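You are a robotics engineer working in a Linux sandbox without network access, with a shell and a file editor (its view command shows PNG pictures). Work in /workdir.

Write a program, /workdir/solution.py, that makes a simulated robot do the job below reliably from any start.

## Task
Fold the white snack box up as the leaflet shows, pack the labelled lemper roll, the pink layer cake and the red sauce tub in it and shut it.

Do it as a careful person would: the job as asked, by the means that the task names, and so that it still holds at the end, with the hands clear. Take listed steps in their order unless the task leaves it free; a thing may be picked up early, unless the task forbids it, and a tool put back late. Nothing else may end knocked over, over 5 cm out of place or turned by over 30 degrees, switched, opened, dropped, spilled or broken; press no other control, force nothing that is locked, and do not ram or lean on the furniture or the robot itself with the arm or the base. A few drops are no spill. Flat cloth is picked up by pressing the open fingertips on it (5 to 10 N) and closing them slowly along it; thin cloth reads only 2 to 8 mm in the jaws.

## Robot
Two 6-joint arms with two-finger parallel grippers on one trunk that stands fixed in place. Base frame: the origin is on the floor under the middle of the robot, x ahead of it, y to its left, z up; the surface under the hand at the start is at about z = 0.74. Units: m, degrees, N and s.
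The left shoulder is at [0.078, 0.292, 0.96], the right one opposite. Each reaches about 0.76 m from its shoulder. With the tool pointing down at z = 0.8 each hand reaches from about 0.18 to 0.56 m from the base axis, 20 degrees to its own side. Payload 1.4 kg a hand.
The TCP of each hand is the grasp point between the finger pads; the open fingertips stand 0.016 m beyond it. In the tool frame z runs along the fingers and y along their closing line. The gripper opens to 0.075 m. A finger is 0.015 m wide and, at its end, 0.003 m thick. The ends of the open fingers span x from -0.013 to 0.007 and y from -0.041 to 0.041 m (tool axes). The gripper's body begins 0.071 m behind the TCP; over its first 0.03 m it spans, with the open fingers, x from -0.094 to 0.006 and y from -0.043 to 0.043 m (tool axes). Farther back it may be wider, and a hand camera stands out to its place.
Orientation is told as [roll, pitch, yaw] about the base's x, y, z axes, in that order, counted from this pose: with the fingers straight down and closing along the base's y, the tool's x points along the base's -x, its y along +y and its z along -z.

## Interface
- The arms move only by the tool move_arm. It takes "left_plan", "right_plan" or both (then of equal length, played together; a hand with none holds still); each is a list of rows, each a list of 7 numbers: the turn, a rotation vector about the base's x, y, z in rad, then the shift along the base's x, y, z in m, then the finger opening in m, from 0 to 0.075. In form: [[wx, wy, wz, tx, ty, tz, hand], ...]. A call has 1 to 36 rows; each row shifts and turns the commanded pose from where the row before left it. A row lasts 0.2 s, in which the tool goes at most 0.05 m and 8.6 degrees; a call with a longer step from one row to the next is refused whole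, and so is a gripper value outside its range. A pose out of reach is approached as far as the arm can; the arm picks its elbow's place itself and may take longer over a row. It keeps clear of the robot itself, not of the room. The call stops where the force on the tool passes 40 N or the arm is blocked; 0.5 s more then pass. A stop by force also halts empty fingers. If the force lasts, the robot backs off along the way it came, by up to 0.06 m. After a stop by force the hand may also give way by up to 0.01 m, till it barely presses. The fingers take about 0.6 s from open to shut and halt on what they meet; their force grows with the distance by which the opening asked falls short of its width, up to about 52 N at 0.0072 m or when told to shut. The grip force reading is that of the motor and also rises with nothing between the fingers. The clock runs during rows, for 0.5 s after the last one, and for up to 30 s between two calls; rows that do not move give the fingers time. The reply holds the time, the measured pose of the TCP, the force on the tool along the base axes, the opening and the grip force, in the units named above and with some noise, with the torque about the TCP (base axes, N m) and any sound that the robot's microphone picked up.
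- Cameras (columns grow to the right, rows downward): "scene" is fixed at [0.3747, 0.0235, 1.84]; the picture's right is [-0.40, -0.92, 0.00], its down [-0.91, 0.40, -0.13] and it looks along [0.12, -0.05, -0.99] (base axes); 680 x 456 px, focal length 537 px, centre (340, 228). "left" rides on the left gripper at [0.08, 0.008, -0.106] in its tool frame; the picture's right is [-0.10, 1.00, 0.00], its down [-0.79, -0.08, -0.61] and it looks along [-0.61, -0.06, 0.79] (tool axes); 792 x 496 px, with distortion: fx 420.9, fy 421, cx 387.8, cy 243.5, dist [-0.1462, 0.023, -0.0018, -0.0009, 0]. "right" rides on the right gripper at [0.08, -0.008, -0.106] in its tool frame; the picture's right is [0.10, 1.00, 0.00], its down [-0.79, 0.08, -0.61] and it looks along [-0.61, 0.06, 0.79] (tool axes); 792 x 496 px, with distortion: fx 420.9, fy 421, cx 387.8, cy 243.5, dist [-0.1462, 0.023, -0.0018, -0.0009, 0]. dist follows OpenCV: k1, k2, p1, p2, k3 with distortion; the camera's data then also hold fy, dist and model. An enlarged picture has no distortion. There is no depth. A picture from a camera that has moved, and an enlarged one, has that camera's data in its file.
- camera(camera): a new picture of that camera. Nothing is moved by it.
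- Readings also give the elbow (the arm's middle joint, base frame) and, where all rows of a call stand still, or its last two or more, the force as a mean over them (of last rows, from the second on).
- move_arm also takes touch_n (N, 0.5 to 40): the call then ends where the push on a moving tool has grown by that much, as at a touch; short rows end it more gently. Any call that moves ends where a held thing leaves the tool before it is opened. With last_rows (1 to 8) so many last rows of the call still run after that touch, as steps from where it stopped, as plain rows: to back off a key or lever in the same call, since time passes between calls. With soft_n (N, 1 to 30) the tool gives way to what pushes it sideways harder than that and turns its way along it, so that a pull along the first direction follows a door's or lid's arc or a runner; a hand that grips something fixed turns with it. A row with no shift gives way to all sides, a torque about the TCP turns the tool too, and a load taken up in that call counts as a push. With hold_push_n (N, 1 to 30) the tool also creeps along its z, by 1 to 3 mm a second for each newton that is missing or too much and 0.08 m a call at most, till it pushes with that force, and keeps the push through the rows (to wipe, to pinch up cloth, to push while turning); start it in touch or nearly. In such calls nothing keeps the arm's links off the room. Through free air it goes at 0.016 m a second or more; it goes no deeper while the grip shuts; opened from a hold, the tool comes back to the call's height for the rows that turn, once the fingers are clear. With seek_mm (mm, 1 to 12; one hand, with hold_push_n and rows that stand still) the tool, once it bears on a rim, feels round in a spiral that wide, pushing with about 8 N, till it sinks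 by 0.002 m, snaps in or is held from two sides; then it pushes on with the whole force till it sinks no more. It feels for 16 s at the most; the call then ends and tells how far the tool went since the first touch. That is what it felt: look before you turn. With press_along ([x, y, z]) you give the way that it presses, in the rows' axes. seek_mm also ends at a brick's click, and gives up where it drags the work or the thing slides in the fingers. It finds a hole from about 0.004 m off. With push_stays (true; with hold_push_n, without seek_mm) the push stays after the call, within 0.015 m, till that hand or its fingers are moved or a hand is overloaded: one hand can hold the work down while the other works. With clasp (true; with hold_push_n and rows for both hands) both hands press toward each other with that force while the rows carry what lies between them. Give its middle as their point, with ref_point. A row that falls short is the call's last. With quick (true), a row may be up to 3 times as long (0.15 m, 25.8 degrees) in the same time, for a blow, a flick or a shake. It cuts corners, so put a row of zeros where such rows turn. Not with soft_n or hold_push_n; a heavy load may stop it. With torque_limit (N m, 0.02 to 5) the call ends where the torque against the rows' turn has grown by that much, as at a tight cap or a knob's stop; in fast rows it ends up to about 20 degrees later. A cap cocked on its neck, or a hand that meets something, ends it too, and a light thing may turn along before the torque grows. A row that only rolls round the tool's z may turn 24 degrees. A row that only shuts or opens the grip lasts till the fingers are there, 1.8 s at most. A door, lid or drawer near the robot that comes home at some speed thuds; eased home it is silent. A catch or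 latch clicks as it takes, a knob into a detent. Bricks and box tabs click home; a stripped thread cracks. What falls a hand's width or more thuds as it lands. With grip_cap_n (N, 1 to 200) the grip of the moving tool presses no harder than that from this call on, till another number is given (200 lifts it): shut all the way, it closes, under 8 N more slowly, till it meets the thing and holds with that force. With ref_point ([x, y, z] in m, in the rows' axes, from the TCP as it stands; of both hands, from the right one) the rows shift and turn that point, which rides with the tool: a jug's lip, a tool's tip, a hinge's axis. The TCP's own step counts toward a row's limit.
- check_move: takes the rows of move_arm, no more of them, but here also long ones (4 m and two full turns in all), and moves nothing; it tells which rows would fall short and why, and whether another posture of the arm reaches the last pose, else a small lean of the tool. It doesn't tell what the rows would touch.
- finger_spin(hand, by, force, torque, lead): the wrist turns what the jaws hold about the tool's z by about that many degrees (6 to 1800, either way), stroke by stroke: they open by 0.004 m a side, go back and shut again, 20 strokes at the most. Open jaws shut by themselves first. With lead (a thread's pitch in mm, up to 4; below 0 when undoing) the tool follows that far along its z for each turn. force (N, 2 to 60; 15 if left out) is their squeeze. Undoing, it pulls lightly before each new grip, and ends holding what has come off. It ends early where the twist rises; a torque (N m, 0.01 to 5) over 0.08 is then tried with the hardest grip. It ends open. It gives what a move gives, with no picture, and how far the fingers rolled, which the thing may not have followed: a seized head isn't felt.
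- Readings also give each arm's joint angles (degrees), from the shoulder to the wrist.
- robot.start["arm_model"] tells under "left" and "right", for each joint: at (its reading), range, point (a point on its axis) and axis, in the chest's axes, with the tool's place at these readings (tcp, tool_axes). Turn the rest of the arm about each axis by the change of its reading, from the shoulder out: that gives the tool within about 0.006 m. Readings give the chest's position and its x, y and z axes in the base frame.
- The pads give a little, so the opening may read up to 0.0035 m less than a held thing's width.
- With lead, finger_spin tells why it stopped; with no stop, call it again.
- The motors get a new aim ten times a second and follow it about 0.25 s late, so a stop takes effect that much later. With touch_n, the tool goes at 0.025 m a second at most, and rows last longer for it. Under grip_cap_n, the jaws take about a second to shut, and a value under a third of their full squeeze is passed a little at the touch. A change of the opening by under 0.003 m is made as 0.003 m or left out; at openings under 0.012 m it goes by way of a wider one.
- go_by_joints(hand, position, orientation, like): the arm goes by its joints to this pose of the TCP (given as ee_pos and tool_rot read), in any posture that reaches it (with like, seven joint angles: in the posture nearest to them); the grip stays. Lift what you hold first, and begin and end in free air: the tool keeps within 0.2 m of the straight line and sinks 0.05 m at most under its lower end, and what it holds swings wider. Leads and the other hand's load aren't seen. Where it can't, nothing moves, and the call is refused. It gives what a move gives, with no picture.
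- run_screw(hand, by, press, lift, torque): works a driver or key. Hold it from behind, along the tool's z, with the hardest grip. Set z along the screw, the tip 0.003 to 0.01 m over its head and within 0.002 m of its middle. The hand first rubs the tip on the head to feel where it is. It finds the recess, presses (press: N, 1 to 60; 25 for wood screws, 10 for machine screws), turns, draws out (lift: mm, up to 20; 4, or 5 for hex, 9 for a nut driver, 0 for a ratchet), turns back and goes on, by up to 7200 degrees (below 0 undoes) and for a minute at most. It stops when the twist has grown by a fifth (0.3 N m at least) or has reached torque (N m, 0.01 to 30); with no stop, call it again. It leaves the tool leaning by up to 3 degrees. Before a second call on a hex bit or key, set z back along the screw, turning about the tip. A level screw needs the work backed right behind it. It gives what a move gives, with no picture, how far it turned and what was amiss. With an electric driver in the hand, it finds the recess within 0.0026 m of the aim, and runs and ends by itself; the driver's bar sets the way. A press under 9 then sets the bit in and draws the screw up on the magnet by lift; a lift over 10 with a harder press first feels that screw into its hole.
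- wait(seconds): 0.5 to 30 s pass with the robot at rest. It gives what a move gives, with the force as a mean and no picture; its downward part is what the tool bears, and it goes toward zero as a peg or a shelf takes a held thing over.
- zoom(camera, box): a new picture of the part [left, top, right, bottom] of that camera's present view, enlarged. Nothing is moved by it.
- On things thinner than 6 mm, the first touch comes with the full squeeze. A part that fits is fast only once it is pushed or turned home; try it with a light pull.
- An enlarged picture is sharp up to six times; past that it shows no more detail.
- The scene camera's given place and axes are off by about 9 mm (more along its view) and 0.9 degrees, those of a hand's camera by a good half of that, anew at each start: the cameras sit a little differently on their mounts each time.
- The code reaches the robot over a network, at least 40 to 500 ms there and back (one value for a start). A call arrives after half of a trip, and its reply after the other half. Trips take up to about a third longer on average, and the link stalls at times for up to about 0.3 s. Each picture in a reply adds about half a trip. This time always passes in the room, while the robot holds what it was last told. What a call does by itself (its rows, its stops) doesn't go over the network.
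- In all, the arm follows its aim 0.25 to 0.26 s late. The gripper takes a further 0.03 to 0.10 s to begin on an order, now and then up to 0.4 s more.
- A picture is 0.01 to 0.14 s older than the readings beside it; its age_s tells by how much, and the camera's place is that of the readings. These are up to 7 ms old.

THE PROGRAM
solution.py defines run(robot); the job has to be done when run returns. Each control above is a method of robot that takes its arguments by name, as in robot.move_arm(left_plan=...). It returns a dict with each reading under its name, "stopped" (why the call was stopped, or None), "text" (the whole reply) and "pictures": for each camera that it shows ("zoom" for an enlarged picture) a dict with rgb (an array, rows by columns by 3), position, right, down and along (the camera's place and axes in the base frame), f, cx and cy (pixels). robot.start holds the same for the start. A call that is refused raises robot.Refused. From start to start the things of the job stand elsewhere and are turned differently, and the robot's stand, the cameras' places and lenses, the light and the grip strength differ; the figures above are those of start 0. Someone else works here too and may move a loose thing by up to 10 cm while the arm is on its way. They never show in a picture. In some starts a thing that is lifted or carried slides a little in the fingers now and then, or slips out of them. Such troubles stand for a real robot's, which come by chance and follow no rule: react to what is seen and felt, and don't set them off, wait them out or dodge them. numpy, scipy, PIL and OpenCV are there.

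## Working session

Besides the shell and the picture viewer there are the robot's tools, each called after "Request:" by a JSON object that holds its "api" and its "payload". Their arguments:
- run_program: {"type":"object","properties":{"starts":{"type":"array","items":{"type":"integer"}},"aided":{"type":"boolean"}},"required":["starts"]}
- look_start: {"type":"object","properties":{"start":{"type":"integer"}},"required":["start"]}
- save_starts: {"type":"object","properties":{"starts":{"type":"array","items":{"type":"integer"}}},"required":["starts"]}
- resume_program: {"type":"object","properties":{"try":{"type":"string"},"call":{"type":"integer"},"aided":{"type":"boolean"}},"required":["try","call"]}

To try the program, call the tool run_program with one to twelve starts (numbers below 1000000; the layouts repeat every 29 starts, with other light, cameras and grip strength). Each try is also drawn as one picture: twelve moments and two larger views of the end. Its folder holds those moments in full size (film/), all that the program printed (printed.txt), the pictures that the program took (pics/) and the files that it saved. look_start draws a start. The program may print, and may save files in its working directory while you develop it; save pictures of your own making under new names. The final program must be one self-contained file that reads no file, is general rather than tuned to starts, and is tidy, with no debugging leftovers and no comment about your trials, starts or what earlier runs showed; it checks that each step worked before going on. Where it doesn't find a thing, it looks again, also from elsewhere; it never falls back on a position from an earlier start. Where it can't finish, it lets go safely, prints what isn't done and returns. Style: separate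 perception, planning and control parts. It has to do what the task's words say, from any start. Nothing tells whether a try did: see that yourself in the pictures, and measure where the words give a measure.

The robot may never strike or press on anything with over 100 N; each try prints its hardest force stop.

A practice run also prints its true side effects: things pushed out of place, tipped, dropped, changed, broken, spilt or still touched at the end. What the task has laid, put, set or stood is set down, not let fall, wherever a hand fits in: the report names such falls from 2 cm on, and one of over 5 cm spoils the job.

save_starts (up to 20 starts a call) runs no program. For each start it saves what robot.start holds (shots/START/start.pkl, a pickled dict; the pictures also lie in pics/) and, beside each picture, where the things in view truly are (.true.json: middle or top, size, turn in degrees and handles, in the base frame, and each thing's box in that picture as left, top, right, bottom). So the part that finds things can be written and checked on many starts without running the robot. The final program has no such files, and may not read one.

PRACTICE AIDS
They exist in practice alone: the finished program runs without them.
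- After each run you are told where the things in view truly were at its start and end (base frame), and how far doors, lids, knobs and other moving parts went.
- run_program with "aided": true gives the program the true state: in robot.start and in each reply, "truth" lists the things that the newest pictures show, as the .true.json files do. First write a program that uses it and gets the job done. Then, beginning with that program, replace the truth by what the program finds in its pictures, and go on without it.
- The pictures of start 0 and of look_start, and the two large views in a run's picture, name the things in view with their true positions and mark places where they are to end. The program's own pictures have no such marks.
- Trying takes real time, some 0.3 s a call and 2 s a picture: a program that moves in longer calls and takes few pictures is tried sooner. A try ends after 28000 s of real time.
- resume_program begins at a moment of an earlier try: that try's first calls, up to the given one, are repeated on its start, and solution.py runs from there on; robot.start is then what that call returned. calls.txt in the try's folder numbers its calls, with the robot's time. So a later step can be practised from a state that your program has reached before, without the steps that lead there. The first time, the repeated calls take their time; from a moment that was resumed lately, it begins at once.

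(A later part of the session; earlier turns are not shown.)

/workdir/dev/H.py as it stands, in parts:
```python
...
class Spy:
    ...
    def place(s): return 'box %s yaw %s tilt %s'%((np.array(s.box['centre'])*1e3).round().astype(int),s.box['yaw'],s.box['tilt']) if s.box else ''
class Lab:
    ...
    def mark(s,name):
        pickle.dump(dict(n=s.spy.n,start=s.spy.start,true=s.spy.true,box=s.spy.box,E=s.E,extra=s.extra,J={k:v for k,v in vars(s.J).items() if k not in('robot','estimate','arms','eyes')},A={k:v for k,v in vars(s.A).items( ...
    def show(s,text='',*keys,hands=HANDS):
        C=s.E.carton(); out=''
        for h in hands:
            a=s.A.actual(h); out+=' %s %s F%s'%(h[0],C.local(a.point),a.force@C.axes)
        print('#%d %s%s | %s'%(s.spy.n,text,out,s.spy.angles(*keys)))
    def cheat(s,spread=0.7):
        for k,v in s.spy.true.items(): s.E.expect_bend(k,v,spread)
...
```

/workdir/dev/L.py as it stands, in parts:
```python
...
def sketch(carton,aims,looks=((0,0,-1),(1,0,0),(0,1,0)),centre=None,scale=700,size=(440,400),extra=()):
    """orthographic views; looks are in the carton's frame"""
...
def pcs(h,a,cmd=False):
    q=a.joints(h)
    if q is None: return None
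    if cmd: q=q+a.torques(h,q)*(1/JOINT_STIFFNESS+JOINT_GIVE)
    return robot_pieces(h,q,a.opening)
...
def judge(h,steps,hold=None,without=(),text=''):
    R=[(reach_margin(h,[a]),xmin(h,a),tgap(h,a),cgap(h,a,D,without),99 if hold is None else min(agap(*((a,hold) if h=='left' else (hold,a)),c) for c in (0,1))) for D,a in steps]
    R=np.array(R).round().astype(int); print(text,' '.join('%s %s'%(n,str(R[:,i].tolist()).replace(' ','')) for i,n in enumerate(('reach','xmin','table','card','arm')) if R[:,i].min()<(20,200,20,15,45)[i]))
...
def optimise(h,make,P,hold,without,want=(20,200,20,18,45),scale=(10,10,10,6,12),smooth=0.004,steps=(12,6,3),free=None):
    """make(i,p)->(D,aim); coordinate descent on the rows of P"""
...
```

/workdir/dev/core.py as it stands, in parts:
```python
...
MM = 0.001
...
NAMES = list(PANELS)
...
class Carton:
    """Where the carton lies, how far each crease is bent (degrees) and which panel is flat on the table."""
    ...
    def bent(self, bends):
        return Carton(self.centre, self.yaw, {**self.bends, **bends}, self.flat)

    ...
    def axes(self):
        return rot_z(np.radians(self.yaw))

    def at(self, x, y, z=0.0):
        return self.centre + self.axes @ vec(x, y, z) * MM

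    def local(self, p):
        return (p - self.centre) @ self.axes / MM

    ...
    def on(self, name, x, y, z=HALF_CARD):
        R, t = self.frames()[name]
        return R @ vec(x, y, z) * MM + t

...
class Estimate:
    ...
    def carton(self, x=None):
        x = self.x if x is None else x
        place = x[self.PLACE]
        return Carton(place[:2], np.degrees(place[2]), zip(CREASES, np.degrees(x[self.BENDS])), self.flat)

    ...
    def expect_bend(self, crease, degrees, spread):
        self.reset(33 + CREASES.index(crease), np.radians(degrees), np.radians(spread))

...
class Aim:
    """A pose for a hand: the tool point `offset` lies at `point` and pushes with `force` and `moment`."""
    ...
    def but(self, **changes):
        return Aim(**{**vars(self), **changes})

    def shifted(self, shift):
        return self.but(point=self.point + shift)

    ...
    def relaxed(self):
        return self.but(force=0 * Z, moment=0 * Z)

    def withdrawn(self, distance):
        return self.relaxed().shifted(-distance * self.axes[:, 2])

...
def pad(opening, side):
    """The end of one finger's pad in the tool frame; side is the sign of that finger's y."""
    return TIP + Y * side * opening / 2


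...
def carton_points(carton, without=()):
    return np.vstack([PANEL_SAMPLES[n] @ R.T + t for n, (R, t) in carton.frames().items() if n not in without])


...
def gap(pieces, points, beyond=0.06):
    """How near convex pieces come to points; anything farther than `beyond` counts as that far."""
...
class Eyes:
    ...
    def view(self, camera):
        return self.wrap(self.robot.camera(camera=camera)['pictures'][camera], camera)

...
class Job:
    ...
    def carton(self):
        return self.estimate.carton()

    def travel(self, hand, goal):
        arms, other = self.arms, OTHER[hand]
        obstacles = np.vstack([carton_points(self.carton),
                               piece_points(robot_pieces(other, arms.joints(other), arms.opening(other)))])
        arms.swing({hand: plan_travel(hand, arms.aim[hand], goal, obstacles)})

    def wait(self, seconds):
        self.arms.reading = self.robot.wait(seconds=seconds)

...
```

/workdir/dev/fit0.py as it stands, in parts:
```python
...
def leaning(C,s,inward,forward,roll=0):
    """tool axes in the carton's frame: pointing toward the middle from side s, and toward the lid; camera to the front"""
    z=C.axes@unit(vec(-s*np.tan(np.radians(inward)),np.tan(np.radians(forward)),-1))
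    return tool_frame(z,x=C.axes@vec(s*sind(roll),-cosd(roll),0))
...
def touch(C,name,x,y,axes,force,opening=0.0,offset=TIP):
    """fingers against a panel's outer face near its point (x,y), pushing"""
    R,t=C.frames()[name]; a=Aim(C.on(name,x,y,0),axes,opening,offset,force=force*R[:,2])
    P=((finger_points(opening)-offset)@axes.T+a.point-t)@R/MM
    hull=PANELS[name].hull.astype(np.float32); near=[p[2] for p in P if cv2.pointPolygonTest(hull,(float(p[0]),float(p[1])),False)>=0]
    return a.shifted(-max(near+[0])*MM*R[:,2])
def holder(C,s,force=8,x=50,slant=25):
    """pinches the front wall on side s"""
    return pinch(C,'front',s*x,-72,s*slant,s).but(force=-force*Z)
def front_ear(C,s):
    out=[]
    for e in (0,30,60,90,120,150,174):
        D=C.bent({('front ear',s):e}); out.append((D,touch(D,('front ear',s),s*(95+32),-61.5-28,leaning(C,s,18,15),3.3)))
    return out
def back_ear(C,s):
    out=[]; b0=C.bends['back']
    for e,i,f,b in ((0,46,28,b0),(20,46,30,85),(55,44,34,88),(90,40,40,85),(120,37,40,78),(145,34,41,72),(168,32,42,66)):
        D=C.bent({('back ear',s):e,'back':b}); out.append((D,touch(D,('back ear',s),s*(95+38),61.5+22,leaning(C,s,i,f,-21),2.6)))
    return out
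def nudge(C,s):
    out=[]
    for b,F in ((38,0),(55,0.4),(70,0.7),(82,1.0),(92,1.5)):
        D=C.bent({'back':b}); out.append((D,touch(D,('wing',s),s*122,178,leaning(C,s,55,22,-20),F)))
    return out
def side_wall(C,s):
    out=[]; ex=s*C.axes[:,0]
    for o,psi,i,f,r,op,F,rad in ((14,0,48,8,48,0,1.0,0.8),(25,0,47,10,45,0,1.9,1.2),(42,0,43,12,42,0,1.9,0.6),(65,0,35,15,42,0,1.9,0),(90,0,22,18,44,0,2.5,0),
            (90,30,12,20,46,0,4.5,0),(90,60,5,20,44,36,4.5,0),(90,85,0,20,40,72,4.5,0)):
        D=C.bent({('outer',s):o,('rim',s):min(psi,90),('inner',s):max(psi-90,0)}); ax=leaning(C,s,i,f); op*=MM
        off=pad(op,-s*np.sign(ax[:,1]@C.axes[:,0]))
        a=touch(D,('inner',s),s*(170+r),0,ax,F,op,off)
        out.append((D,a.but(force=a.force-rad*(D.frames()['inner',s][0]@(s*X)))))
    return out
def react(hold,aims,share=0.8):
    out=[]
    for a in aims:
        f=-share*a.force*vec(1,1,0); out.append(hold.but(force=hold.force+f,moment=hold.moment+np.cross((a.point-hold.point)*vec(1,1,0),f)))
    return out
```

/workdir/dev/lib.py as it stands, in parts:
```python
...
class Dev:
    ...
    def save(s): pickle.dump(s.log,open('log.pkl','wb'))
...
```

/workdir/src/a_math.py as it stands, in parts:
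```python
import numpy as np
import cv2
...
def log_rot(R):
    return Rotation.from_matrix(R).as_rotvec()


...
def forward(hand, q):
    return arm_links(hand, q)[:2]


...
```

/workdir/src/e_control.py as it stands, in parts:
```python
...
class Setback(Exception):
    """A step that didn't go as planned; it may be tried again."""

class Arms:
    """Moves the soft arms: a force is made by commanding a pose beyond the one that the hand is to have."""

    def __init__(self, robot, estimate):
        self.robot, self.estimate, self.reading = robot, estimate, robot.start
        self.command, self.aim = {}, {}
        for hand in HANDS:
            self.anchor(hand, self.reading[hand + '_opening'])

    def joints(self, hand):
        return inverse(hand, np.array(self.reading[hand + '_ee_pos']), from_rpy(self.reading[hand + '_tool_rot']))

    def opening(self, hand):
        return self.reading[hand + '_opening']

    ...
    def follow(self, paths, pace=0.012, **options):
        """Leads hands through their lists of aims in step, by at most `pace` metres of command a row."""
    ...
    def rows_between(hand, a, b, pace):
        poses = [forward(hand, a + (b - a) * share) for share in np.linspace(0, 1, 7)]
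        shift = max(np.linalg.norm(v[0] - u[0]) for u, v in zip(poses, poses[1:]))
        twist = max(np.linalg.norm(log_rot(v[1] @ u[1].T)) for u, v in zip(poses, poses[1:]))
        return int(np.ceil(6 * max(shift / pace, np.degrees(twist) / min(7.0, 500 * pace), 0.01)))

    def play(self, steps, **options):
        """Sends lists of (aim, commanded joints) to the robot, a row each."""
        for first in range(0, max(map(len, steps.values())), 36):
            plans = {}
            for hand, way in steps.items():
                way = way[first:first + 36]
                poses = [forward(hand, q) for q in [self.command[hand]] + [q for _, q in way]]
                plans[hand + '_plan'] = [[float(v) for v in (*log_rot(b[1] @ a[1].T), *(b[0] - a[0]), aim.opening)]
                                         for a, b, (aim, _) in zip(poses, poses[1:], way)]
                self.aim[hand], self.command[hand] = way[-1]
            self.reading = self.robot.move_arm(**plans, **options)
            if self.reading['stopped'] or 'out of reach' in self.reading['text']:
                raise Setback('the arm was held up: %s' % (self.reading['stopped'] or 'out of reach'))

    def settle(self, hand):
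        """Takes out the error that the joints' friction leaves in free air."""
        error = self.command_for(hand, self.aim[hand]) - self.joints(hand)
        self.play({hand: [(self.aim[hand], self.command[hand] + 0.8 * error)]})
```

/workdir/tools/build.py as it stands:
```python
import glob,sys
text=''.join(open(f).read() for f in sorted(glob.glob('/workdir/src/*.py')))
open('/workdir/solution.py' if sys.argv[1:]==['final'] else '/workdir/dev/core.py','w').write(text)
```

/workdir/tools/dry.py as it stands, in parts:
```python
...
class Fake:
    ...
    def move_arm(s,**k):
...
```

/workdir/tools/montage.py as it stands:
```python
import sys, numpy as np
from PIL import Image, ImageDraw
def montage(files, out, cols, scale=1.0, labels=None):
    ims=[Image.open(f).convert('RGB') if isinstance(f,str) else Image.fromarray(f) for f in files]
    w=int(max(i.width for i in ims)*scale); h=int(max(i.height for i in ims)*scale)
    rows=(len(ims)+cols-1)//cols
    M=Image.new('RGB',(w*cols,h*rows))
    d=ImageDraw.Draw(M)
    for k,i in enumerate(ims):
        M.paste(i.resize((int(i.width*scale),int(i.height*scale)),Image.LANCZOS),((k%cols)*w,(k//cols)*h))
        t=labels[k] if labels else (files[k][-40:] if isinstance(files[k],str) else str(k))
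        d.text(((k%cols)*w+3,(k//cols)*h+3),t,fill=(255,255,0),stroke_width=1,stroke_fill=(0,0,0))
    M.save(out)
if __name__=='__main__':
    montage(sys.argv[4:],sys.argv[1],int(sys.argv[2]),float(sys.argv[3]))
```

```bash
cd /workdir; python3 - <<'E'
s=open('src/e_control.py').read()
s=s.replace("""            self.reading = self.robot.move_arm(**plans, **options)
            if self.reading['stopped'] or 'out of reach' in self.reading['text']:
                raise Setback('the arm was held up: %s' % (self.reading['stopped'] or 'out of reach'))
""","""            self.reading = self.robot.move_arm(**plans, **options)
            if self.reading['stopped']:
                self.command.update({hand: self.joints(hand) for hand in steps})
                raise Stopped(self.reading['stopped'])
            if 'out of reach' in self.reading['text']:
                raise Setback('a pose was out of reach')
""")
s=s.replace('''class Arms:''','''class Stopped(Setback):
    """The robot ended a move early."""


class Arms:''')
open('src/e_control.py','w').write(s)
E
cat > solution.py <<'E'
import sys; sys.path.insert(0,'/workdir/dev')
from H import *
def run(robot):
    L=Lab(robot,'side90'); A,E,I,J=L.A,L.E,L.I,L.J; K=('back','front'); C=E.carton(); s=-1; h='left'; o='right'
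    H=holder(Carton((0.43,0),270).bent({'front':90}),1,8,65,30); ex,ey=s*C.axes[:,0],C.axes[:,1]
    K=(('outer',s),('rim',s),('inner',s),('front ear',s),('back ear',s))+K
    ax=A.aim[h].axes
    def go(p,**k):
        try: A.follow(p,**k)
        except Stopped: L.show('stopped',*K); A.follow({h:w[-1:] for h,w in p.items()},**k)
    def mid(x,z,op,F): return Aim(C.at(s*x,0,z),ax,op*MM,force=F)
    W=[mid(84,55,72,-4*Z-ex),mid(75,45,56,-4*Z),mid(75,32,52,-2.5*Z),mid(75,18,50,-1.5*Z)]
    go({h:W,o:[H]}); a=mid(95,18,0,0*Z)
    go({h:[mid(86,18,28,0*Z),a]},grip_cap_n=25); L.show('pinch',*K); print(A.opening(h),A.reading['text']); I.view(h)
    for f in (3,6,10,15):
        go({h:[a.but(force=-f*Z)]}); L.show('press',*K,hands=[h])
    a=a.but(opening=0.016)
    go({h:[a]}); L.show('open',*K,hands=[h])
    go({h:[a.but(opening=0.03),a.but(opening=0.03).withdrawn(0.09)]}); I.view(h); I.view('scene'); L.show('off',*K,hands=[h]); L.mark('side1')
E
python3 tools/dry.py
```

```text
dry ok 8 calls 30 rows
```

Request:
{"api": "resume_program", "payload": {"try": "runs/043_start28", "call": 104, "aided": true}}

```text
start 28: the program ran to its end; ended at 233 s after 11 calls; force stops 0; side effects: sb box front is still touched; picture: runs/044_start28/film.png
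truly, at the start (base frame, m): white snack box middle [0.458, -0.008, 0.741], turned 179.0 degrees; labelled lemper roll middle [0.538, 0.311, 0.757], turned -80.0 degrees; white snack box inside top [0.458, -0.012, 0.743], turned 179.0 degrees; pink layer cake middle [0.326, 0.187, 0.751], turned 53.0 degrees; red sauce tub middle [0.518, -0.384, 0.753], turned -85.0 degrees; white snack box right lid wing middle [0.343, -0.192, 0.741], turned to 0.0 degrees (shut 90.0, open 0.0); white snack box right back ear middle [0.334, -0.097, 0.741], turned to 0.0 degrees (shut 90.0, open 0.0); white snack box lid middle [0.454, -0.194, 0.741], turned to -0.0 degrees (shut 90.0, open 0.0); white snack box back wall middle [0.456, -0.102, 0.741], turned to -0.0 degrees (shut 90.0, open 0.0); white snack box tuck flap middle [0.452, -0.283, 0.741], turned to -0.0 degrees (shut 90.0, open 0.0); white snack box right front ear middle [0.338, 0.088, 0.741], turned to -0.0 degrees (shut 90.0, open 0.0); white snack box right outer wall middle [0.327, -0.005, 0.741], turned to 0.0 degrees (shut 90.0, open 0.0); white snack box right wall top middle [0.292, -0.004, 0.741], turned to 0.0 degrees (shut 90.0, open 0.0); white snack box right inner wall middle [0.256, -0.003, 0.741], turned to 0.0 degrees (shut 90.0, open 0.0); white snack box left lid wing middle [0.565, -0.197, 0.741], turned to 0.0 degrees (shut 90.0, open 0.0); white snack box front wall middle [0.461, 0.086, 0.741], turned to 0.0 degrees (shut 90.0, open 0.0)
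truly, at the end (base frame, m): white snack box middle [0.432, -0.005, 0.742], turned -91.0 degrees; labelled lemper roll middle [0.538, 0.311, 0.757], turned -80.0 degrees; white snack box inside top [0.436, -0.005, 0.743], turned -91.0 degrees; pink layer cake middle [0.327, 0.188, 0.751], turned 55.0 degrees; red sauce tub middle [0.518, -0.384, 0.753], turned -85.0 degrees; white snack box right front ear middle [0.369, -0.127, 0.773], turned to 1.3 degrees (shut 90.0, open 0.0); white snack box left inner wall middle [0.433, 0.105, 0.812], turned to 67.6 degrees (shut 90.0, open 0.0); white snack box front wall middle [0.37, -0.005, 0.774], turned to 89.3 degrees (shut 90.0, open 0.0); white snack box left wall top middle [0.433, 0.134, 0.796], turned to 37.7 degrees (shut 90.0, open 0.0); white snack box left front ear middle [0.398, 0.091, 0.773], turned to 88.6 degrees (shut 90.0, open 0.0); white snack box right outer wall middle [0.43, -0.136, 0.742], turned to 0.6 degrees (shut 90.0, open 0.0); white snack box left outer wall middle [0.433, 0.114, 0.767], turned to 51.2 degrees (shut 90.0, open 0.0); white snack box left back ear middle [0.472, 0.091, 0.777], turned to 85.7 degrees (shut 90.0, open 0.0); white snack box right wall top middle [0.43, -0.172, 0.742], turned to 1.2 degrees (shut 90.0, open 0.0); white snack box left lid wing middle [0.515, 0.105, 0.866], turned to 1.4 degrees (shut 90.0, open 0.0); white snack box right back ear middle [0.498, -0.128, 0.772], turned to -1.4 degrees (shut 90.0, open 0.0)
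truly, parts that move: white snack box right lid wing turns from 90 (shut) to 0 (open) degrees: 0 at the start, 0 to 0 on the way, 0 at the end; white snack box right back ear turns from 90 (shut) to 0 (open) degrees: 0 at the start, -1.4 to 0 on the way, -1.4 at the end; white snack box lid turns from 90 (shut) to 0 (open) degrees: -0 at the start, -0 to -0 on the way, -0 at the end; white snack box back wall turns from 90 (shut) to 0 (open) degrees: -0 at the start, -0 to 82.5 on the way, 82.5 at the end; white snack box tuck flap turns from 90 (shut) to 0 (open) degrees: -0 at the start, -0 to -0 on the way, -0 at the end; white snack box right front ear turns from 90 (shut) to 0 (open) degrees: -0 at the start, -0 to 1.3 on the way, 1.3 at the end; white snack box right outer wall turns from 90 (shut) to 0 (open) degrees: 0 at the start, 0 to 2.1 on the way, 0.6 at the end; white snack box right wall top turns from 90 (shut) to 0 (open) degrees: 0 at the start, 0 to 1.9 on the way, 1.2 at the end
#106 pinch l [-80.3   0.7  16.3] F[-2.3 -0.2  2.2] r [ 65.7 -62.2  12.7] F[-0.  -0.2 -8. ] | o-=88.8 r-=60.0 i-=94.8 fe-=89.5 be-=89.3 back=80.5 front=89.3
0.0355 time_s: 222.9
left_ee_pos: [0.4284, 0.0788, 0.771]
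left_tool_rot: [-2.8, -19.6, -1.9]
left_contact_force: [2.9, -4.7, 0.2]
left_moment: [0.03, 0.03, 0.06]
left_opening: 0.0355
left_grip_force: 1.5
left_joint angles: [31.0, 39.5, 0.0, 101.2, 20.7, 96.9, 27.5]
left_elbow: [0.2208, 0.203, 1.164]
right_ee_pos: [0.3678, -0.0813, 0.7634]
right_tool_rot: [1.9, -30.5, 88.5]
right_contact_force: [-1.2, 1.4, 7.9]
right_moment: [-0.08, -0.12, 0.06]
right_opening: 0.0024
right_grip_force: 26.2
right_joint angles: [28.9, 32.6, 0.0, 117.2, 15.3, 63.0, -56.5]
right_elbow: [0.2019, -0.2216, 1.1821]
left joints allow a turn about the tool's z of: [150.0, -90.0]
chest position: [-0.0003, -0.0, 0.9601]
chest axes: [[1.0, 0.0, 0.0001], [0.0, 1.0, 0.0], [-0.0001, 0.0, 1.0]]
#108 press l [-89.7   1.   15.3] F[-0.9 -0.5 -1. ] | o-=89.8 r-=60.0 i-=113.1 fe-=89.6 be-=89.9 back=81.1 front=89.3
#109 press l [-91.5   1.4  15.2] F[-0.5 -0.5 -4.1] | o-=90.3 r-=61.0 i-=118.6 fe-=89.8 be-=90.0 back=81.8 front=89.3
#110 press l [-90.    1.5  15.2] F[-0.7 -0.5 -7.9] | o-=90.3 r-=61.0 i-=118.7 fe-=89.9 be-=90.0 back=82.2 front=89.3
#111 press l [-90.1   2.8  16.1] F[ -0.6  -0.6 -13.1] | o-=90.3 r-=61.0 i-=118.6 fe-=89.9 be-=89.9 back=82.3 front=89.3
#112 open l [-92.1  -1.4  14.4] F[-0.7 -0.3  1.8] | o-=90.0 r-=60.1 i-=114.8 fe-=89.6 be-=89.6 back=82.5 front=89.3
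#115 off l [-94.6 -30.6 100.1] F[-0.1 -0.2  1.2] | o-=51.2 r-=37.7 i-=67.6 fe-=88.6 be-=85.7 back=82.5? front=89.3
MARK side1 115
```

```bash
cd /workdir
cat >> dev/fit0.py <<'E'
def ears_hold(C,s,y=12,z=3,opening=0.0,force=0,lean=30): return Aim(C.at(s*95,y,z),leaning(C,s,0,lean),opening,force=-force*Z)
E
cat > /tmp/t5.py <<'E'
import sys; sys.path.insert(0,'/workdir/dev')
from L import *
C=Carton((0.43,0),270).bent({'front':90,'back':80,**{(n,k):90 for n in ('front ear','back ear') for k in (1,-1)}})
HL,HR=holder(C,-1,8,65,30),holder(C,1,8,65,30)
judge('left',[(C,HL),(C,HL.but(opening=0.04)),(C,HL.but(opening=0.04).withdrawn(0.09))],HR,('front','base',('front ear',-1)),'swap')
judge('left',[(C,HL),(C,HL.but(opening=0.02)),(C,HL.but(opening=0.04))],HR,('front','base'),'swap ear')
W=(('front ear',1),('back ear',1),'base',('outer',1))
judge('right',[(C,ears_hold(C,1,18,z,o)) for z,o in ((80,0.04),(25,0.04),(3,0))],HL,W,'ears')
judge('left',side_wall(C,-1),ears_hold(C,1,force=8),(('inner',-1),('outer',-1),('rim',-1),('front ear',-1),('back ear',-1)),'side')
ims=sketch(C,{'left':HL,'right':ears_hold(C,1)},size=(420,360),scale=800)
Image.fromarray(np.hstack(ims)).save('view/a.png')
E
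python3 /tmp/t5.py; cat > solution.py <<'E'
def run(robot):
    print(robot.start['text']); r=robot.wait(seconds=1); print(r['text'])
E
```

```text
swap arm [46,39,90]
swap ear card [-8,-9,-8] arm [46,42,39]
ears arm [24,52,46]
side 
```

View /workdir/view/a.png

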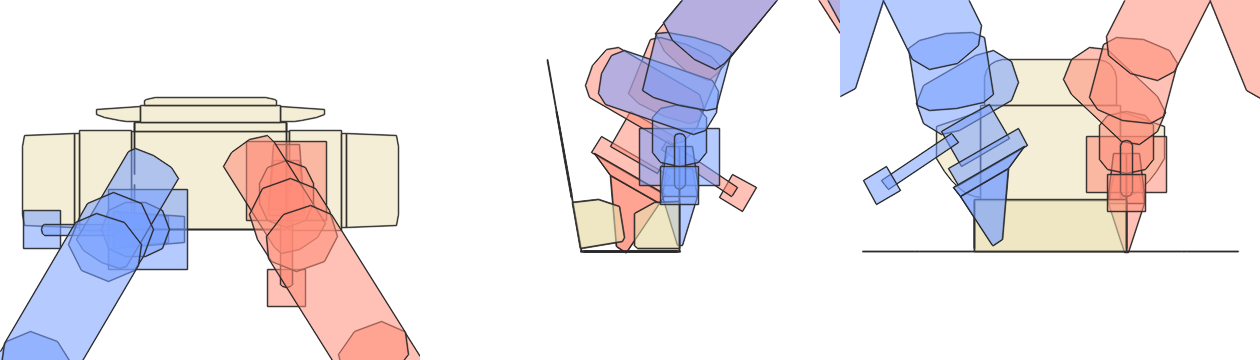

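```bash
cd /workdir; python3 - <<'E'
s=open('src/e_control.py').read()
a=s.index('    def play('); b=s.index('    def settle(')
s=s[:a]+'''    def play(self, steps, **options):
        """Sends lists of (aim, commanded joints) to the robot, a row each."""
        done, lapses = 0, 0
        while done < max(map(len, steps.values())):
            plans = {}
            for hand, way in steps.items():
                way = way[done:done + 36]
                poses = [forward(hand, q) for q in [self.command[hand]] + [q for _, q in way]]
                plans[hand + '_plan'] = [[float(v) for v in (*log_rot(b[1] @ a[1].T), *(b[0] - a[0]), aim.opening)]
                                         for a, b, (aim, _) in zip(poses, poses[1:], way)]
                self.aim[hand], self.command[hand] = way[-1]
            self.reading = self.robot.move_arm(**plans, **options)
            stop = self.reading['stopped']
            if stop:
                self.command.update({hand: self.joints(hand) for hand in steps})
                if 'left the tool' not in stop or lapses > 5:
                    raise Stopped(stop)
                row = done + int(re.search(r'row (\\d+)', stop).group(1)) - 1
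                steps, done, lapses = self.rejoined(steps, row), 0, lapses + 1
            elif 'out of reach' in self.reading['text']:
                raise Setback('a pose was out of reach')
            else:
                done += 36

    def rejoined(self, steps, row):
        """The steps from a row on, after rows that lead there from the present commands."""
        count = max(self.rows_between(hand, self.command[hand], way[row][1], 0.02) for hand, way in steps.items())
        return {hand: [(way[row][0], self.command[hand] + (way[row][1] - self.command[hand]) * k / count)
                       for k in range(1, count)] + way[row:] for hand, way in steps.items()}

'''+s[b:]
open('src/e_control.py','w').write(s)
s=open('src/a_math.py').read()
s=s.replace('import numpy as np','import re\n\nimport numpy as np',1)
open('src/a_math.py','w').write(s)
s=open('dev/fit0.py').read()
s=s.replace("def ears_hold(C,s,y=12,z=3,opening=0.0,force=0,lean=30)","def ears_hold(C,s,y=20,z=3,opening=0.0,force=0,lean=40)")
open('dev/fit0.py','w').write(s)
E
cat > solution.py <<'E'
import sys; sys.path.insert(0,'/workdir/dev')
from H import *
def run(robot):
    L=Lab(robot,'be1'); A,E,I,J=L.A,L.E,L.I,L.J; K=('back','front'); L.cheat(); C=E.carton(); s=-1; h='left'; o='right'
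    H=A.aim[o]; ex,ey=s*C.axes[:,0],C.axes[:,1]; K=(('front ear',s),('back ear',s))+K
    S=[a for _,a in nudge(C,s)]
    J.travel(h,S[0].shifted(0.05*ex)); A.follow({h:S+[S[-2].relaxed(),S[-3].relaxed().shifted(0.02*ex),S[-3].relaxed().shifted(0.05*ex)]},pace=0.015); E.expect_bend('back',80,2); C=E.carton()
    a=ears_hold(C,s,26,25,0.04)
    J.travel(h,a.shifted(0.055*Z)); I.view(h); I.view('scene'); A.follow({h:[a]}); A.follow({h:[a.but(opening=0.0)]*3},grip_cap_n=10); L.show('pinch',*K); print(A.opening(h))
    H=ears_hold(C,s,force=10); A.follow({h:[ears_hold(C,s,force=12)]},pace=0.006); L.show('down',*K); A.follow({h:[H]*2},grip_cap_n=30); I.view(h)
    g=A.aim[o].relaxed(); A.follow({o:[g,g.but(opening=0.02)]}); A.follow({o:[g.but(opening=0.02).withdrawn(0.07)]},pace=0.02); I.view('scene'); L.show('swapped',*K); print(L.spy.place())
    E.expect_bend('back',90,2); C=E.carton(); L.mark('earsheld')
    h,o,s=o,h,1; ex=s*C.axes[:,0]; k=('front ear',s); K=(k,('back ear',s))+K
    S=[a for _,a in front_ear(C,s)]; s0=S[0].relaxed().shifted(-0.012*ey); a=S[-1].relaxed()
    J.travel(h,s0.withdrawn(0.06))
    for W in ([s0]+S[:3],S[3:]+S[-1:]*5,[a,a.shifted(0.01*ey),a.shifted(0.01*ey).withdrawn(0.08)]):
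        A.follow({h:W,o:react(H,W)}); L.show('fe',*K); print(L.spy.place())
    E.expect_bend(k,95,3)
    S=[a for _,a in back_ear(C,s,True)]; s0=S[0].relaxed().shifted(0.008*ey); a=S[-1].relaxed()
    J.travel(h,s0.shifted(0.05*ex+0.01*Z))
    for W in ([s0]+S[:3],S[3:]+S[-1:]*5,[a,a.shifted(-0.01*ey),a.shifted(-0.01*ey).withdrawn(0.08)]):
        A.follow({h:W,o:react(H,W)}); I.view('scene'); L.show('be',*K); print(L.spy.place())
    E.expect_bend(('back ear',s),95,3); L.mark('earsin')
E
sed -i "s/^def back_ear(C,s):/def back_ear(C,s,held=False):/; s/D=C.bent({('back ear',s):e,'back':b}); out.append((D,touch(D,('back ear',s),s\*(95+38)/D=C.bent({('back ear',s):e,'back':90 if held else b}); out.append((D,touch(D,('back ear',s),s*(95+38)/" dev/fit0.py
python3 tools/dry.py; cat > /tmp/t6.py <<'E'
import sys; sys.path.insert(0,'/workdir/dev')
from L import *
C=Carton((0.43,0),270).bent({'front':90,'back':90,**{(n,-1):90 for n in ('front ear','back ear')}}); H=ears_hold(C,-1,force=10); s=1
judge('left',[(C,H)],None,(('front ear',-1),('back ear',-1),'base',('outer',-1)),'hold')
judge('right',front_ear(C,1),H,(('front ear',1),'front'),' fe')
judge('right',back_ear(C.bent({('front ear',1):95}),1,True),H,(('back ear',1),'back'),' be')
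judge('right',side_wall(C.bent({('front ear',1):95,('back ear',1):95}),1),H,(('inner',1),('outer',1),('rim',1),('front ear',1),('back ear',1)),' sw')
E
python3 /tmp/t6.py
```

```text
dry ok 17 calls 207 rows
hold card [11]
 fe card [26,21,24,13,8,4,6]
 be card [12,17,15,15,-1,-1,-8]
 sw card [60,60,60,36,14,3,4,3] arm [120,120,120,120,85,49,43,46]
```

```bash
cd /workdir; cat >> dev/L.py <<'E'
def nearest(h,a,D,without=()):
    p=pcs(h,a); N=['f']*4+['palm','body','stick','cam','motor','wrist','fore','upper']
    r=min((gap([p[i]],carton_points(D,[m for m in NAMES if m!=n]),0.04)*1e3,str(n),N[i]) for n in NAMES if n not in without for i in range(len(p)))
    return '%.0f %s %s'%r
E
cat > /tmp/t6.py <<'E'
import sys; sys.path.insert(0,'/workdir/dev')
from L import *
C=Carton((0.43,0),270).bent({'front':90,'back':90,**{(n,-1):90 for n in ('front ear','back ear')}}); H=ears_hold(C,-1,force=10); s=1
print(nearest('left',H,C,(('front ear',-1),('back ear',-1),'base',('outer',-1))))
print([nearest('right',a,D,(('front ear',1),'front')) for D,a in front_ear(C,1)[3:]])
print([nearest('right',a,D,(('back ear',1),'back')) for D,a in back_ear(C.bent({('front ear',1):95}),1,True)])
print([nearest('right',a,D,(('inner',1),('outer',1),('rim',1),('front ear',1),('back ear',1))) for D,a in side_wall(C.bent({('front ear',1):95,('back ear',1):95}),1)[3:]])
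ST=(0,20,55,90,120,145,168); C2=C.bent({('front ear',1):95})
def make(i,p):
    D=C2.bent({('back ear',s):ST[i]}); return D,touch(D,('back ear',s),s*(95+38),61.5+22,leaning(C,s,*p),2.6)
optimise('right',make,[(46,30,-21)]*3+[(35,42,-21)]*4,H,(('back ear',1),'back'))
optimise('right',make,[(46,30,21)]*3+[(25,42,21)]*4,H,(('back ear',1),'back'))
def make(i,p):
    D=C.bent({('back ear',s):ST[i]}); return D,touch(D,('back ear',s),s*(95+38),61.5+22,leaning(C,s,*p),2.6)
optimise('right',make,[(46,30,-21)]*3+[(35,42,-21)]*4,H,(('back ear',1),'back'))
E
python3 /tmp/t6.py
```

```text
11 ('wing', -1) f
["7 ('wing', 1) f", "6 ('wing', 1) f", '4 flap motor', '6 flap motor']
["12 ('wing', 1) palm", "17 ('outer', 1) f", "15 ('outer', 1) f", '15 base f', "-1 ('wing', 1) palm", "-1 ('wing', 1) palm", "-8 ('wing', 1) palm"]
["36 ('wing', 1) f", '14 flap palm', '3 flap palm', '4 flap palm', '3 flap palm']
cost 15.64
   [58, 42, -30] [ 37 338  21  19  60]
   [58, 42, -30] [ 36 316  21  17  60]
   [58, 45, -30] [ 39 288  20  18  60]
   [56, 45, -30] [ 42 281  22  17  60]
   [59, 42, -30] [ 44 294  19  13  60]
   [35, 42, -3] [ 48 288  38   1  60]
   [14, 48, -12] [ 50 289  25   4  55]
cost 17.79
   [58, 39, 12] [ 36 345  23  18  60]
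   [61, 36, 12] [ 31 327  19  17  60]
   [55, 42, 15] [ 43 288  21  15  60]
   [61, 39, 15] [ 37 294  19  16  60]
   [52, 42, 18] [ 47 287  18   4  60]
   [25, 39, 27] [ 53 292  35   4  51]
   [19, 48, 27] [ 53 286  17   6  33]
cost 6.26
   [58, 42, -30] [ 37 338  21  19  60]
   [58, 42, -30] [ 36 316  21  17  60]
   [58, 45, -30] [ 39 288  20  18  60]
   [56, 48, -30] [ 36 277  21  17  60]
   [53, 48, -30] [ 35 281  23  16  60]
   [17, 42, -21] [ 49 285  48   8  48]
   [32, 54, -9] [ 37 282  16  11  60]
```

```bash
cd /workdir; cat > /tmp/t6.py <<'E'
import sys; sys.path.insert(0,'/workdir/dev')
from L import *
C=Carton((0.43,0),270).bent({'front':90,'back':91,**{(n,-1):90 for n in ('front ear','back ear')}}); H=ears_hold(C,-1,force=10); s=1
ST=(0,20,55,90,120,145,165); C2=C.bent({('front ear',1):95})
def make(i,p):
    D=C2.bent({('back ear',s):ST[i]}); return D,touch(D,('back ear',s),s*(95+40),61.5+26,leaning(C,s,*p),2.6)
for r in (-80,80):
    optimise('right',make,[(50,25,r)]*3+[(30,30,r)]*4,H,(('back ear',1),'back'),want=(20,200,20,15,35))
def make(i,p):
    D=C.bent({('front ear',s):(0,30,60,90,120,150,172)[i]}); return D,touch(D,('front ear',s),s*(95+32),-61.5-28,leaning(C,s,*p),3.3)
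optimise('right',make,[(18,15,0)]*7,H,(('front ear',1),'front'),want=(20,200,20,15,35))
C=C2.bent({('back ear',1):95})
SW=((90,0,22,44,0),(90,30,12,46,0),(90,60,5,44,36),(90,85,0,40,72),(90,120,0,44,54),(90,141,0,62,50),(90,180,0,50,9))
def make(i,p):
    o,psi,inw,r,op=SW[i]; D=C.bent({('outer',s):o,('rim',s):min(psi,90),('inner',s):max(psi-90,0)}); ax=leaning(C,s,inw,p[0],0); op*=MM
    off=pad(op,-s*np.sign(ax[:,1]@C.axes[:,0]))
    return D,Aim(D.on(('inner',s),s*(170+r),p[1],0),ax,op,off)
optimise('right',make,[(20,0)]*7,H,(('inner',1),('outer',1),('rim',1),('front ear',1),('back ear',1)),free=(0,),want=(20,200,20,15,35))
E
python3 /tmp/t6.py
```

```text
cost 8.11
   [32, 25, -80] [ 32 384  38  17  60]
   [32, 25, -80] [ 33 363  38  18  60]
   [32, 25, -80] [ 30 332  37  15  60]
   [30, 21, -80] [ 26 333  42  15  60]
   [30, 18, -86] [ 17 339  42   8  60]
   [33, 30, -83] [ 18 318  32   7  42]
   [30, 42, -68] [ 27 299  42   2  47]
cost 7.90
   [53, 16, 80] [ 37 396  10   5  60]
   [53, 37, 92] [ 35 315  18  16  60]
   [47, 31, 86] [ 43 298  24  16  60]
   [45, 27, 77] [ 47 306  24  16  60]
   [48, 27, 74] [ 50 314  16  10  60]
   [45, 30, 86] [ 49 301  28  10  60]
   [42, 30, 95] [ 47 305  43   7  60]
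cost 0.00
   [30, 15, 0] [ 41 212  76  24  60]
   [30, 15, 0] [ 47 236  76  19  60]
   [30, 15, 0] [ 52 254  76  21  60]
   [30, 15, 0] [ 55 261  76  15  60]
   [30, 15, 0] [ 56 254  76  16  60]
   [30, 15, 0] [ 55 243  76  19  60]
   [30, 15, 0] [ 54 235  76  16  60]
cost 2.71
   [35, 0] [ 50 257 146  30  60]
   [35, 0] [ 58 255 144  30  60]
   [35, 0] [ 60 255 125  30  54]
   [35, 0] [ 59 255 107  30  46]
   [32, 0] [ 62 258  89  15  36]
   [29, 0] [ 64 262  70   9  22]
   [32, 0] [ 58 258  60  11  35]
```

```bash
cd /workdir; python3 - <<'E'
s=open('dev/fit0.py').read()
a=s.index('def back_ear'); b=s.index('def nudge')
s=s[:a]+'''def back_ear(C,s,held=False):
    out=[]; b0=C.bends['back']
    for e,i,f,b in ((0,52,33,b0),(20,52,35,85),(55,48,32,88),(90,46,29,85),(120,46,28,78),(145,45,30,72),(166,42,31,66)):
        D=C.bent({('back ear',s):e,'back':91 if held else b}); out.append((D,touch(D,('back ear',s),s*(95+40),61.5+26,leaning(C,s,i,f,85),2.6)))
    return out
'''+s[b:]
s=s.replace("leaning(C,s,18,15),3.3)","leaning(C,s,30,15),3.3)")
s=s.replace("""(42,0,43,12,42,0,1.9,0.6),(65,0,35,15,42,0,1.9,0),(90,0,22,18,44,0,2.5,0),
            (90,30,12,20,46,0,4.5,0),(90,60,5,20,44,36,4.5,0),(90,85,0,20,40,72,4.5,0)):""","""(42,0,43,15,42,0,1.9,0.6),(65,0,35,22,42,0,1.9,0),(90,0,22,28,44,0,2.5,0),
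            (90,30,12,31,46,0,4.5,0),(90,60,5,31,44,36,4.5,0.5),(90,88,0,31,40,72,4.5,1.2)):""")
open('dev/fit0.py','w').write(s)
E
cat > /tmp/t6.py <<'E'
import sys; sys.path.insert(0,'/workdir/dev')
from L import *
C=Carton((0.43,0),270).bent({'front':90,'back':91,**{(n,-1):90 for n in ('front ear','back ear')}}); H=ears_hold(C,-1,force=10); s=1
judge('right',back_ear(C.bent({('front ear',1):95}),1,True),H,(('back ear',1),'back'),' be')
print([nearest('right',a,D,(('back ear',1),'back')) for D,a in back_ear(C.bent({('front ear',1):95}),1,True)])
C=Carton((0.43,0),270).bent({'front':90,'back':67,('front ear',1):95})
judge('right',back_ear(C,1),holder(C,-1,8,65,30),(('back ear',1),'back'),' be')
print([nearest('right',a,D,(('back ear',1),'back')) for D,a in back_ear(C,1)]); print([C.local(a.point).round() for D,a in back_ear(C,1)])
E
python3 /tmp/t6.py; python3 tools/dry.py
```

```text
 be table [12,12,21,25,25,28,35] card [-1,9,17,10,7,10,3]
["-1 ('wing', 1) palm", "9 ('wing', 1) palm", "17 ('outer', 1) f", "10 ('front ear', 1) f", "7 ('front ear', 1) f", "9 ('wing', 1) palm", "3 ('wing', 1) palm"]
 be table [-11,11,22,29,33,35,38] card [9,16,17,15,16,15,11] arm [120,120,120,101,45,43,45]
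["9 ('wing', 1) palm", "16 ('wing', 1) palm", "17 ('outer', 1) f", "15 ('front ear', 1) f", "16 ('front ear', 1) f", "15 ('front ear', 1) palm", "11 ('front ear', 1) palm"]
[array([135., 119.,   5.]), array([141.,  74.,  27.]), array([129.,  37.,  28.]), array([101.,  24.,  31.]), array([79., 31., 35.]), array([64., 45., 34.]), array([57., 59., 31.])]
dry ok 17 calls 212 rows
```

```bash
cd /workdir; python3 - <<'E'
s=open('dev/fit0.py').read()
a=s.index('def back_ear'); b=s.index('def nudge')
s=s[:a]+'''def back_ear(C,s,held=False):
    out=[]; b0=C.bends['back']
    free=((0,b0,46,28,-21),(20,85,46,30,-21),(55,88,44,34,-21),(90,85,40,40,-21),(120,78,37,40,-21),(145,72,34,41,-21),(168,66,32,42,-21))
    up=((0,91,54,38,25),(20,91,52,37,45),(55,91,48,32,70),(90,91,46,29,82),(120,91,46,28,82),(145,91,45,30,86),(166,91,42,33,90))
    for e,b,*lean in (up if held else free):
        D=C.bent({('back ear',s):e,'back':b}); out.append((D,touch(D,('back ear',s),s*(95+38),61.5+(27 if held else 22),leaning(C,s,*lean),2.8)))
    return out
'''+s[b:]
open('dev/fit0.py','w').write(s)
E
python3 /tmp/t6.py | head -2; python3 tools/dry.py
```

```text
 be table [21,5,14,24,24,29,40] card [18,8,4,14,10,9,6]
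["15 ('inner', 1) cam", "8 ('wing', 1) palm", "4 ('wing', 1) palm", "14 ('front ear', 1) f", "10 ('front ear', 1) f", "9 ('wing', 1) palm", "6 ('front ear', 1) palm"]
dry ok 17 calls 215 rows
```

Request:
{"api": "resume_program", "payload": {"try": "runs/041_start28", "call": 93, "aided": true}}

```text
start 28: the program ran to its end; ended at 257 s after 24 calls; force stops 0; side effects: sb box left back ear is still touched; sb box left front ear is still touched; picture: runs/045_start28/film.png
truly, at the start (base frame, m): white snack box middle [0.458, -0.008, 0.741], turned 179.0 degrees; labelled lemper roll middle [0.538, 0.311, 0.757], turned -80.0 degrees; white snack box inside top [0.458, -0.012, 0.743], turned 179.0 degrees; pink layer cake middle [0.326, 0.187, 0.751], turned 53.0 degrees; red sauce tub middle [0.518, -0.384, 0.753], turned -85.0 degrees; white snack box right lid wing middle [0.343, -0.192, 0.741], turned to 0.0 degrees (shut 90.0, open 0.0); white snack box right back ear middle [0.334, -0.097, 0.741], turned to 0.0 degrees (shut 90.0, open 0.0); white snack box lid middle [0.454, -0.194, 0.741], turned to -0.0 degrees (shut 90.0, open 0.0); white snack box back wall middle [0.456, -0.102, 0.741], turned to -0.0 degrees (shut 90.0, open 0.0); white snack box tuck flap middle [0.452, -0.283, 0.741], turned to -0.0 degrees (shut 90.0, open 0.0); white snack box right front ear middle [0.338, 0.088, 0.741], turned to -0.0 degrees (shut 90.0, open 0.0); white snack box right outer wall middle [0.327, -0.005, 0.741], turned to 0.0 degrees (shut 90.0, open 0.0); white snack box right wall top middle [0.292, -0.004, 0.741], turned to 0.0 degrees (shut 90.0, open 0.0); white snack box right inner wall middle [0.256, -0.003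, 0.741], turned to 0.0 degrees (shut 90.0, open 0.0); white snack box left lid wing middle [0.565, -0.197, 0.741], turned to 0.0 degrees (shut 90.0, open 0.0); white snack box front wall middle [0.461, 0.086, 0.741], turned to 0.0 degrees (shut 90.0, open 0.0)
truly, at the end (base frame, m): white snack box middle [0.435, -0.001, 0.741], turned -90.0 degrees; labelled lemper roll middle [0.538, 0.311, 0.757], turned -80.0 degrees; white snack box inside top [0.439, -0.001, 0.743], turned -90.0 degrees; pink layer cake middle [0.327, 0.188, 0.751], turned 55.0 degrees; red sauce tub middle [0.518, -0.384, 0.753], turned -85.0 degrees; white snack box left back ear middle [0.467, 0.094, 0.772], turned to 89.6 degrees (shut 90.0, open 0.0); white snack box left outer wall middle [0.434, 0.13, 0.742], turned to 0.8 degrees (shut 90.0, open 0.0); white snack box right lid wing middle [0.47, -0.095, 0.867], turned to 74.0 degrees (shut 90.0, open 0.0); white snack box left front ear middle [0.386, 0.094, 0.781], turned to 88.3 degrees (shut 90.0, open 0.0); white snack box right front ear middle [0.387, -0.095, 0.781], turned to 93.3 degrees (shut 90.0, open 0.0); white snack box left wall top middle [0.434, 0.166, 0.742], turned to 0.0 degrees (shut 90.0, open 0.0); white snack box right back ear middle [0.469, -0.093, 0.772], turned to 96.6 degrees (shut 90.0, open 0.0); white snack box right outer wall middle [0.436, -0.132, 0.742], turned to 0.1 degrees (shut 90.0, open 0.0); white snack box right wall top middle [0.436, -0.168, 0.742], turned to -0.1 degrees (shut 90.0, open 0.0); white snack box back wall middle [0.495, -0.001, 0.774], turned to 92.2 degrees (shut 90.0, open 0.0); white snack box left inner wall middle [0.433, 0.201, 0.743], turned to -0.0 degrees (shut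 90.0, open 0.0)
truly, parts that move: white snack box right lid wing turns from 90 (shut) to 0 (open) degrees: 0 at the start, 0 to 135.9 on the way, 74 at the end; white snack box right back ear turns from 90 (shut) to 0 (open) degrees: 0 at the start, -1.4 to 171.6 on the way, 96.6 at the end; white snack box lid turns from 90 (shut) to 0 (open) degrees: -0 at the start, -0 to 0.1 on the way, 0.1 at the end; white snack box back wall turns from 90 (shut) to 0 (open) degrees: -0 at the start, -0 to 92.2 on the way, 92.2 at the end; white snack box tuck flap turns from 90 (shut) to 0 (open) degrees: -0 at the start, -0 to -0 on the way, -0 at the end; white snack box right front ear turns from 90 (shut) to 0 (open) degrees: -0 at the start, -0 to 172 on the way, 93.3 at the end; white snack box right outer wall turns from 90 (shut) to 0 (open) degrees: 0 at the start, 0 to 0.2 on the way, 0.1 at the end; white snack box right wall top turns from 90 (shut) to 0 (open) degrees: 0 at the start, -0.1 to 0 on the way, -0.1 at the end
#100 pinch l [-96.2  26.9  27.5] F[ 0.4  0.8 -1.4] r [ 64.  -60.9  12.8] F[ 0.3 -0.4 -7.5] | fe-=88.6 be-=89.9 back=80.1 front=88.8
0.0026
#101 down l [-91.8  23.2  15.4] F[  1.    4.9 -19.4] r [ 64.  -60.7  12.7] F[ 0.4 -0.4 -7.4] | fe-=88.7 be-=89.8 back=92.2 front=88.7
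#106 swapped l [-92.6  23.9  14.2] F[  0.9   4.2 -16.4] r [101.  -66.1  67.9] F[ 0.8 -0.3  2.7] | fe-=88.5 be-=89.8 back=92.2 front=68.7
box [433  -3 741] yaw -90.0 tilt 0
MARK earsheld 106
#108 fe l [-92.4  23.8  14.4] F[  3.5   2.7 -16.5] r [108.4 -29.1  37.4] F[-1.5  0.9 -0.4] | fe+=73.7 be+=-1.4 fe-=88.5 be-=89.6 back=92.2 front=68.7?
box [434  -3 741] yaw -90.0 tilt 0
#109 fe l [-95.1  23.9  13.7] F[  0.6   7.4 -16.3] r [ 64.4 -56.3  27. ] F[-0.1 -1.5 -0.3] | fe+=172.0 be+=-1.4 fe-=88.9 be-=89.7 back=92.2 front=66.8
box [434  -3 741] yaw -90.0 tilt 0
#110 fe l [-92.1  24.2  14.2] F[  0.9   4.1 -16.2] r [102.6 -48.   95.1] F[ 1.2 -0.7  2. ] | fe+=93.4 be+=-1.4? fe-=88.7 be-=89.7 back=92.2 front=66.8
box [434  -3 741] yaw -90.0 tilt 0
#113 be l [-92.9  22.8  13.5] F[  2.3   5.9 -16.4] r [121.6  27.3  22.7] F[-1.  -1.3  1.1] | fe+=93.4 be+=58.4 fe-=90.4 be-=90.4 back=92.2 front=66.8?
box [434  -3 743] yaw -90.0 tilt 1
#115 be l [-93.8  24.7  14.3] F[  2.2   1.2 -16.1] r [66.  52.9 30.8] F[-2.3  3.3 -1.6] | fe+=93.3 be+=171.6 fe-=88.2 be-=89.7 back=92.2 front=66.8?
box [435  -1 741] yaw -90.0 tilt 0
#117 be l [-94.2  24.5  14. ] F[  1.    3.8 -16.1] r [106.4   4.3  80.1] F[ 1.8 -2.6  3.1] | fe+=93.3 be+=96.6 fe-=88.3 be-=89.6 back=92.2 front=66.8?
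box [435  -1 741] yaw -90.0 tilt 0
MARK earsin 117
```

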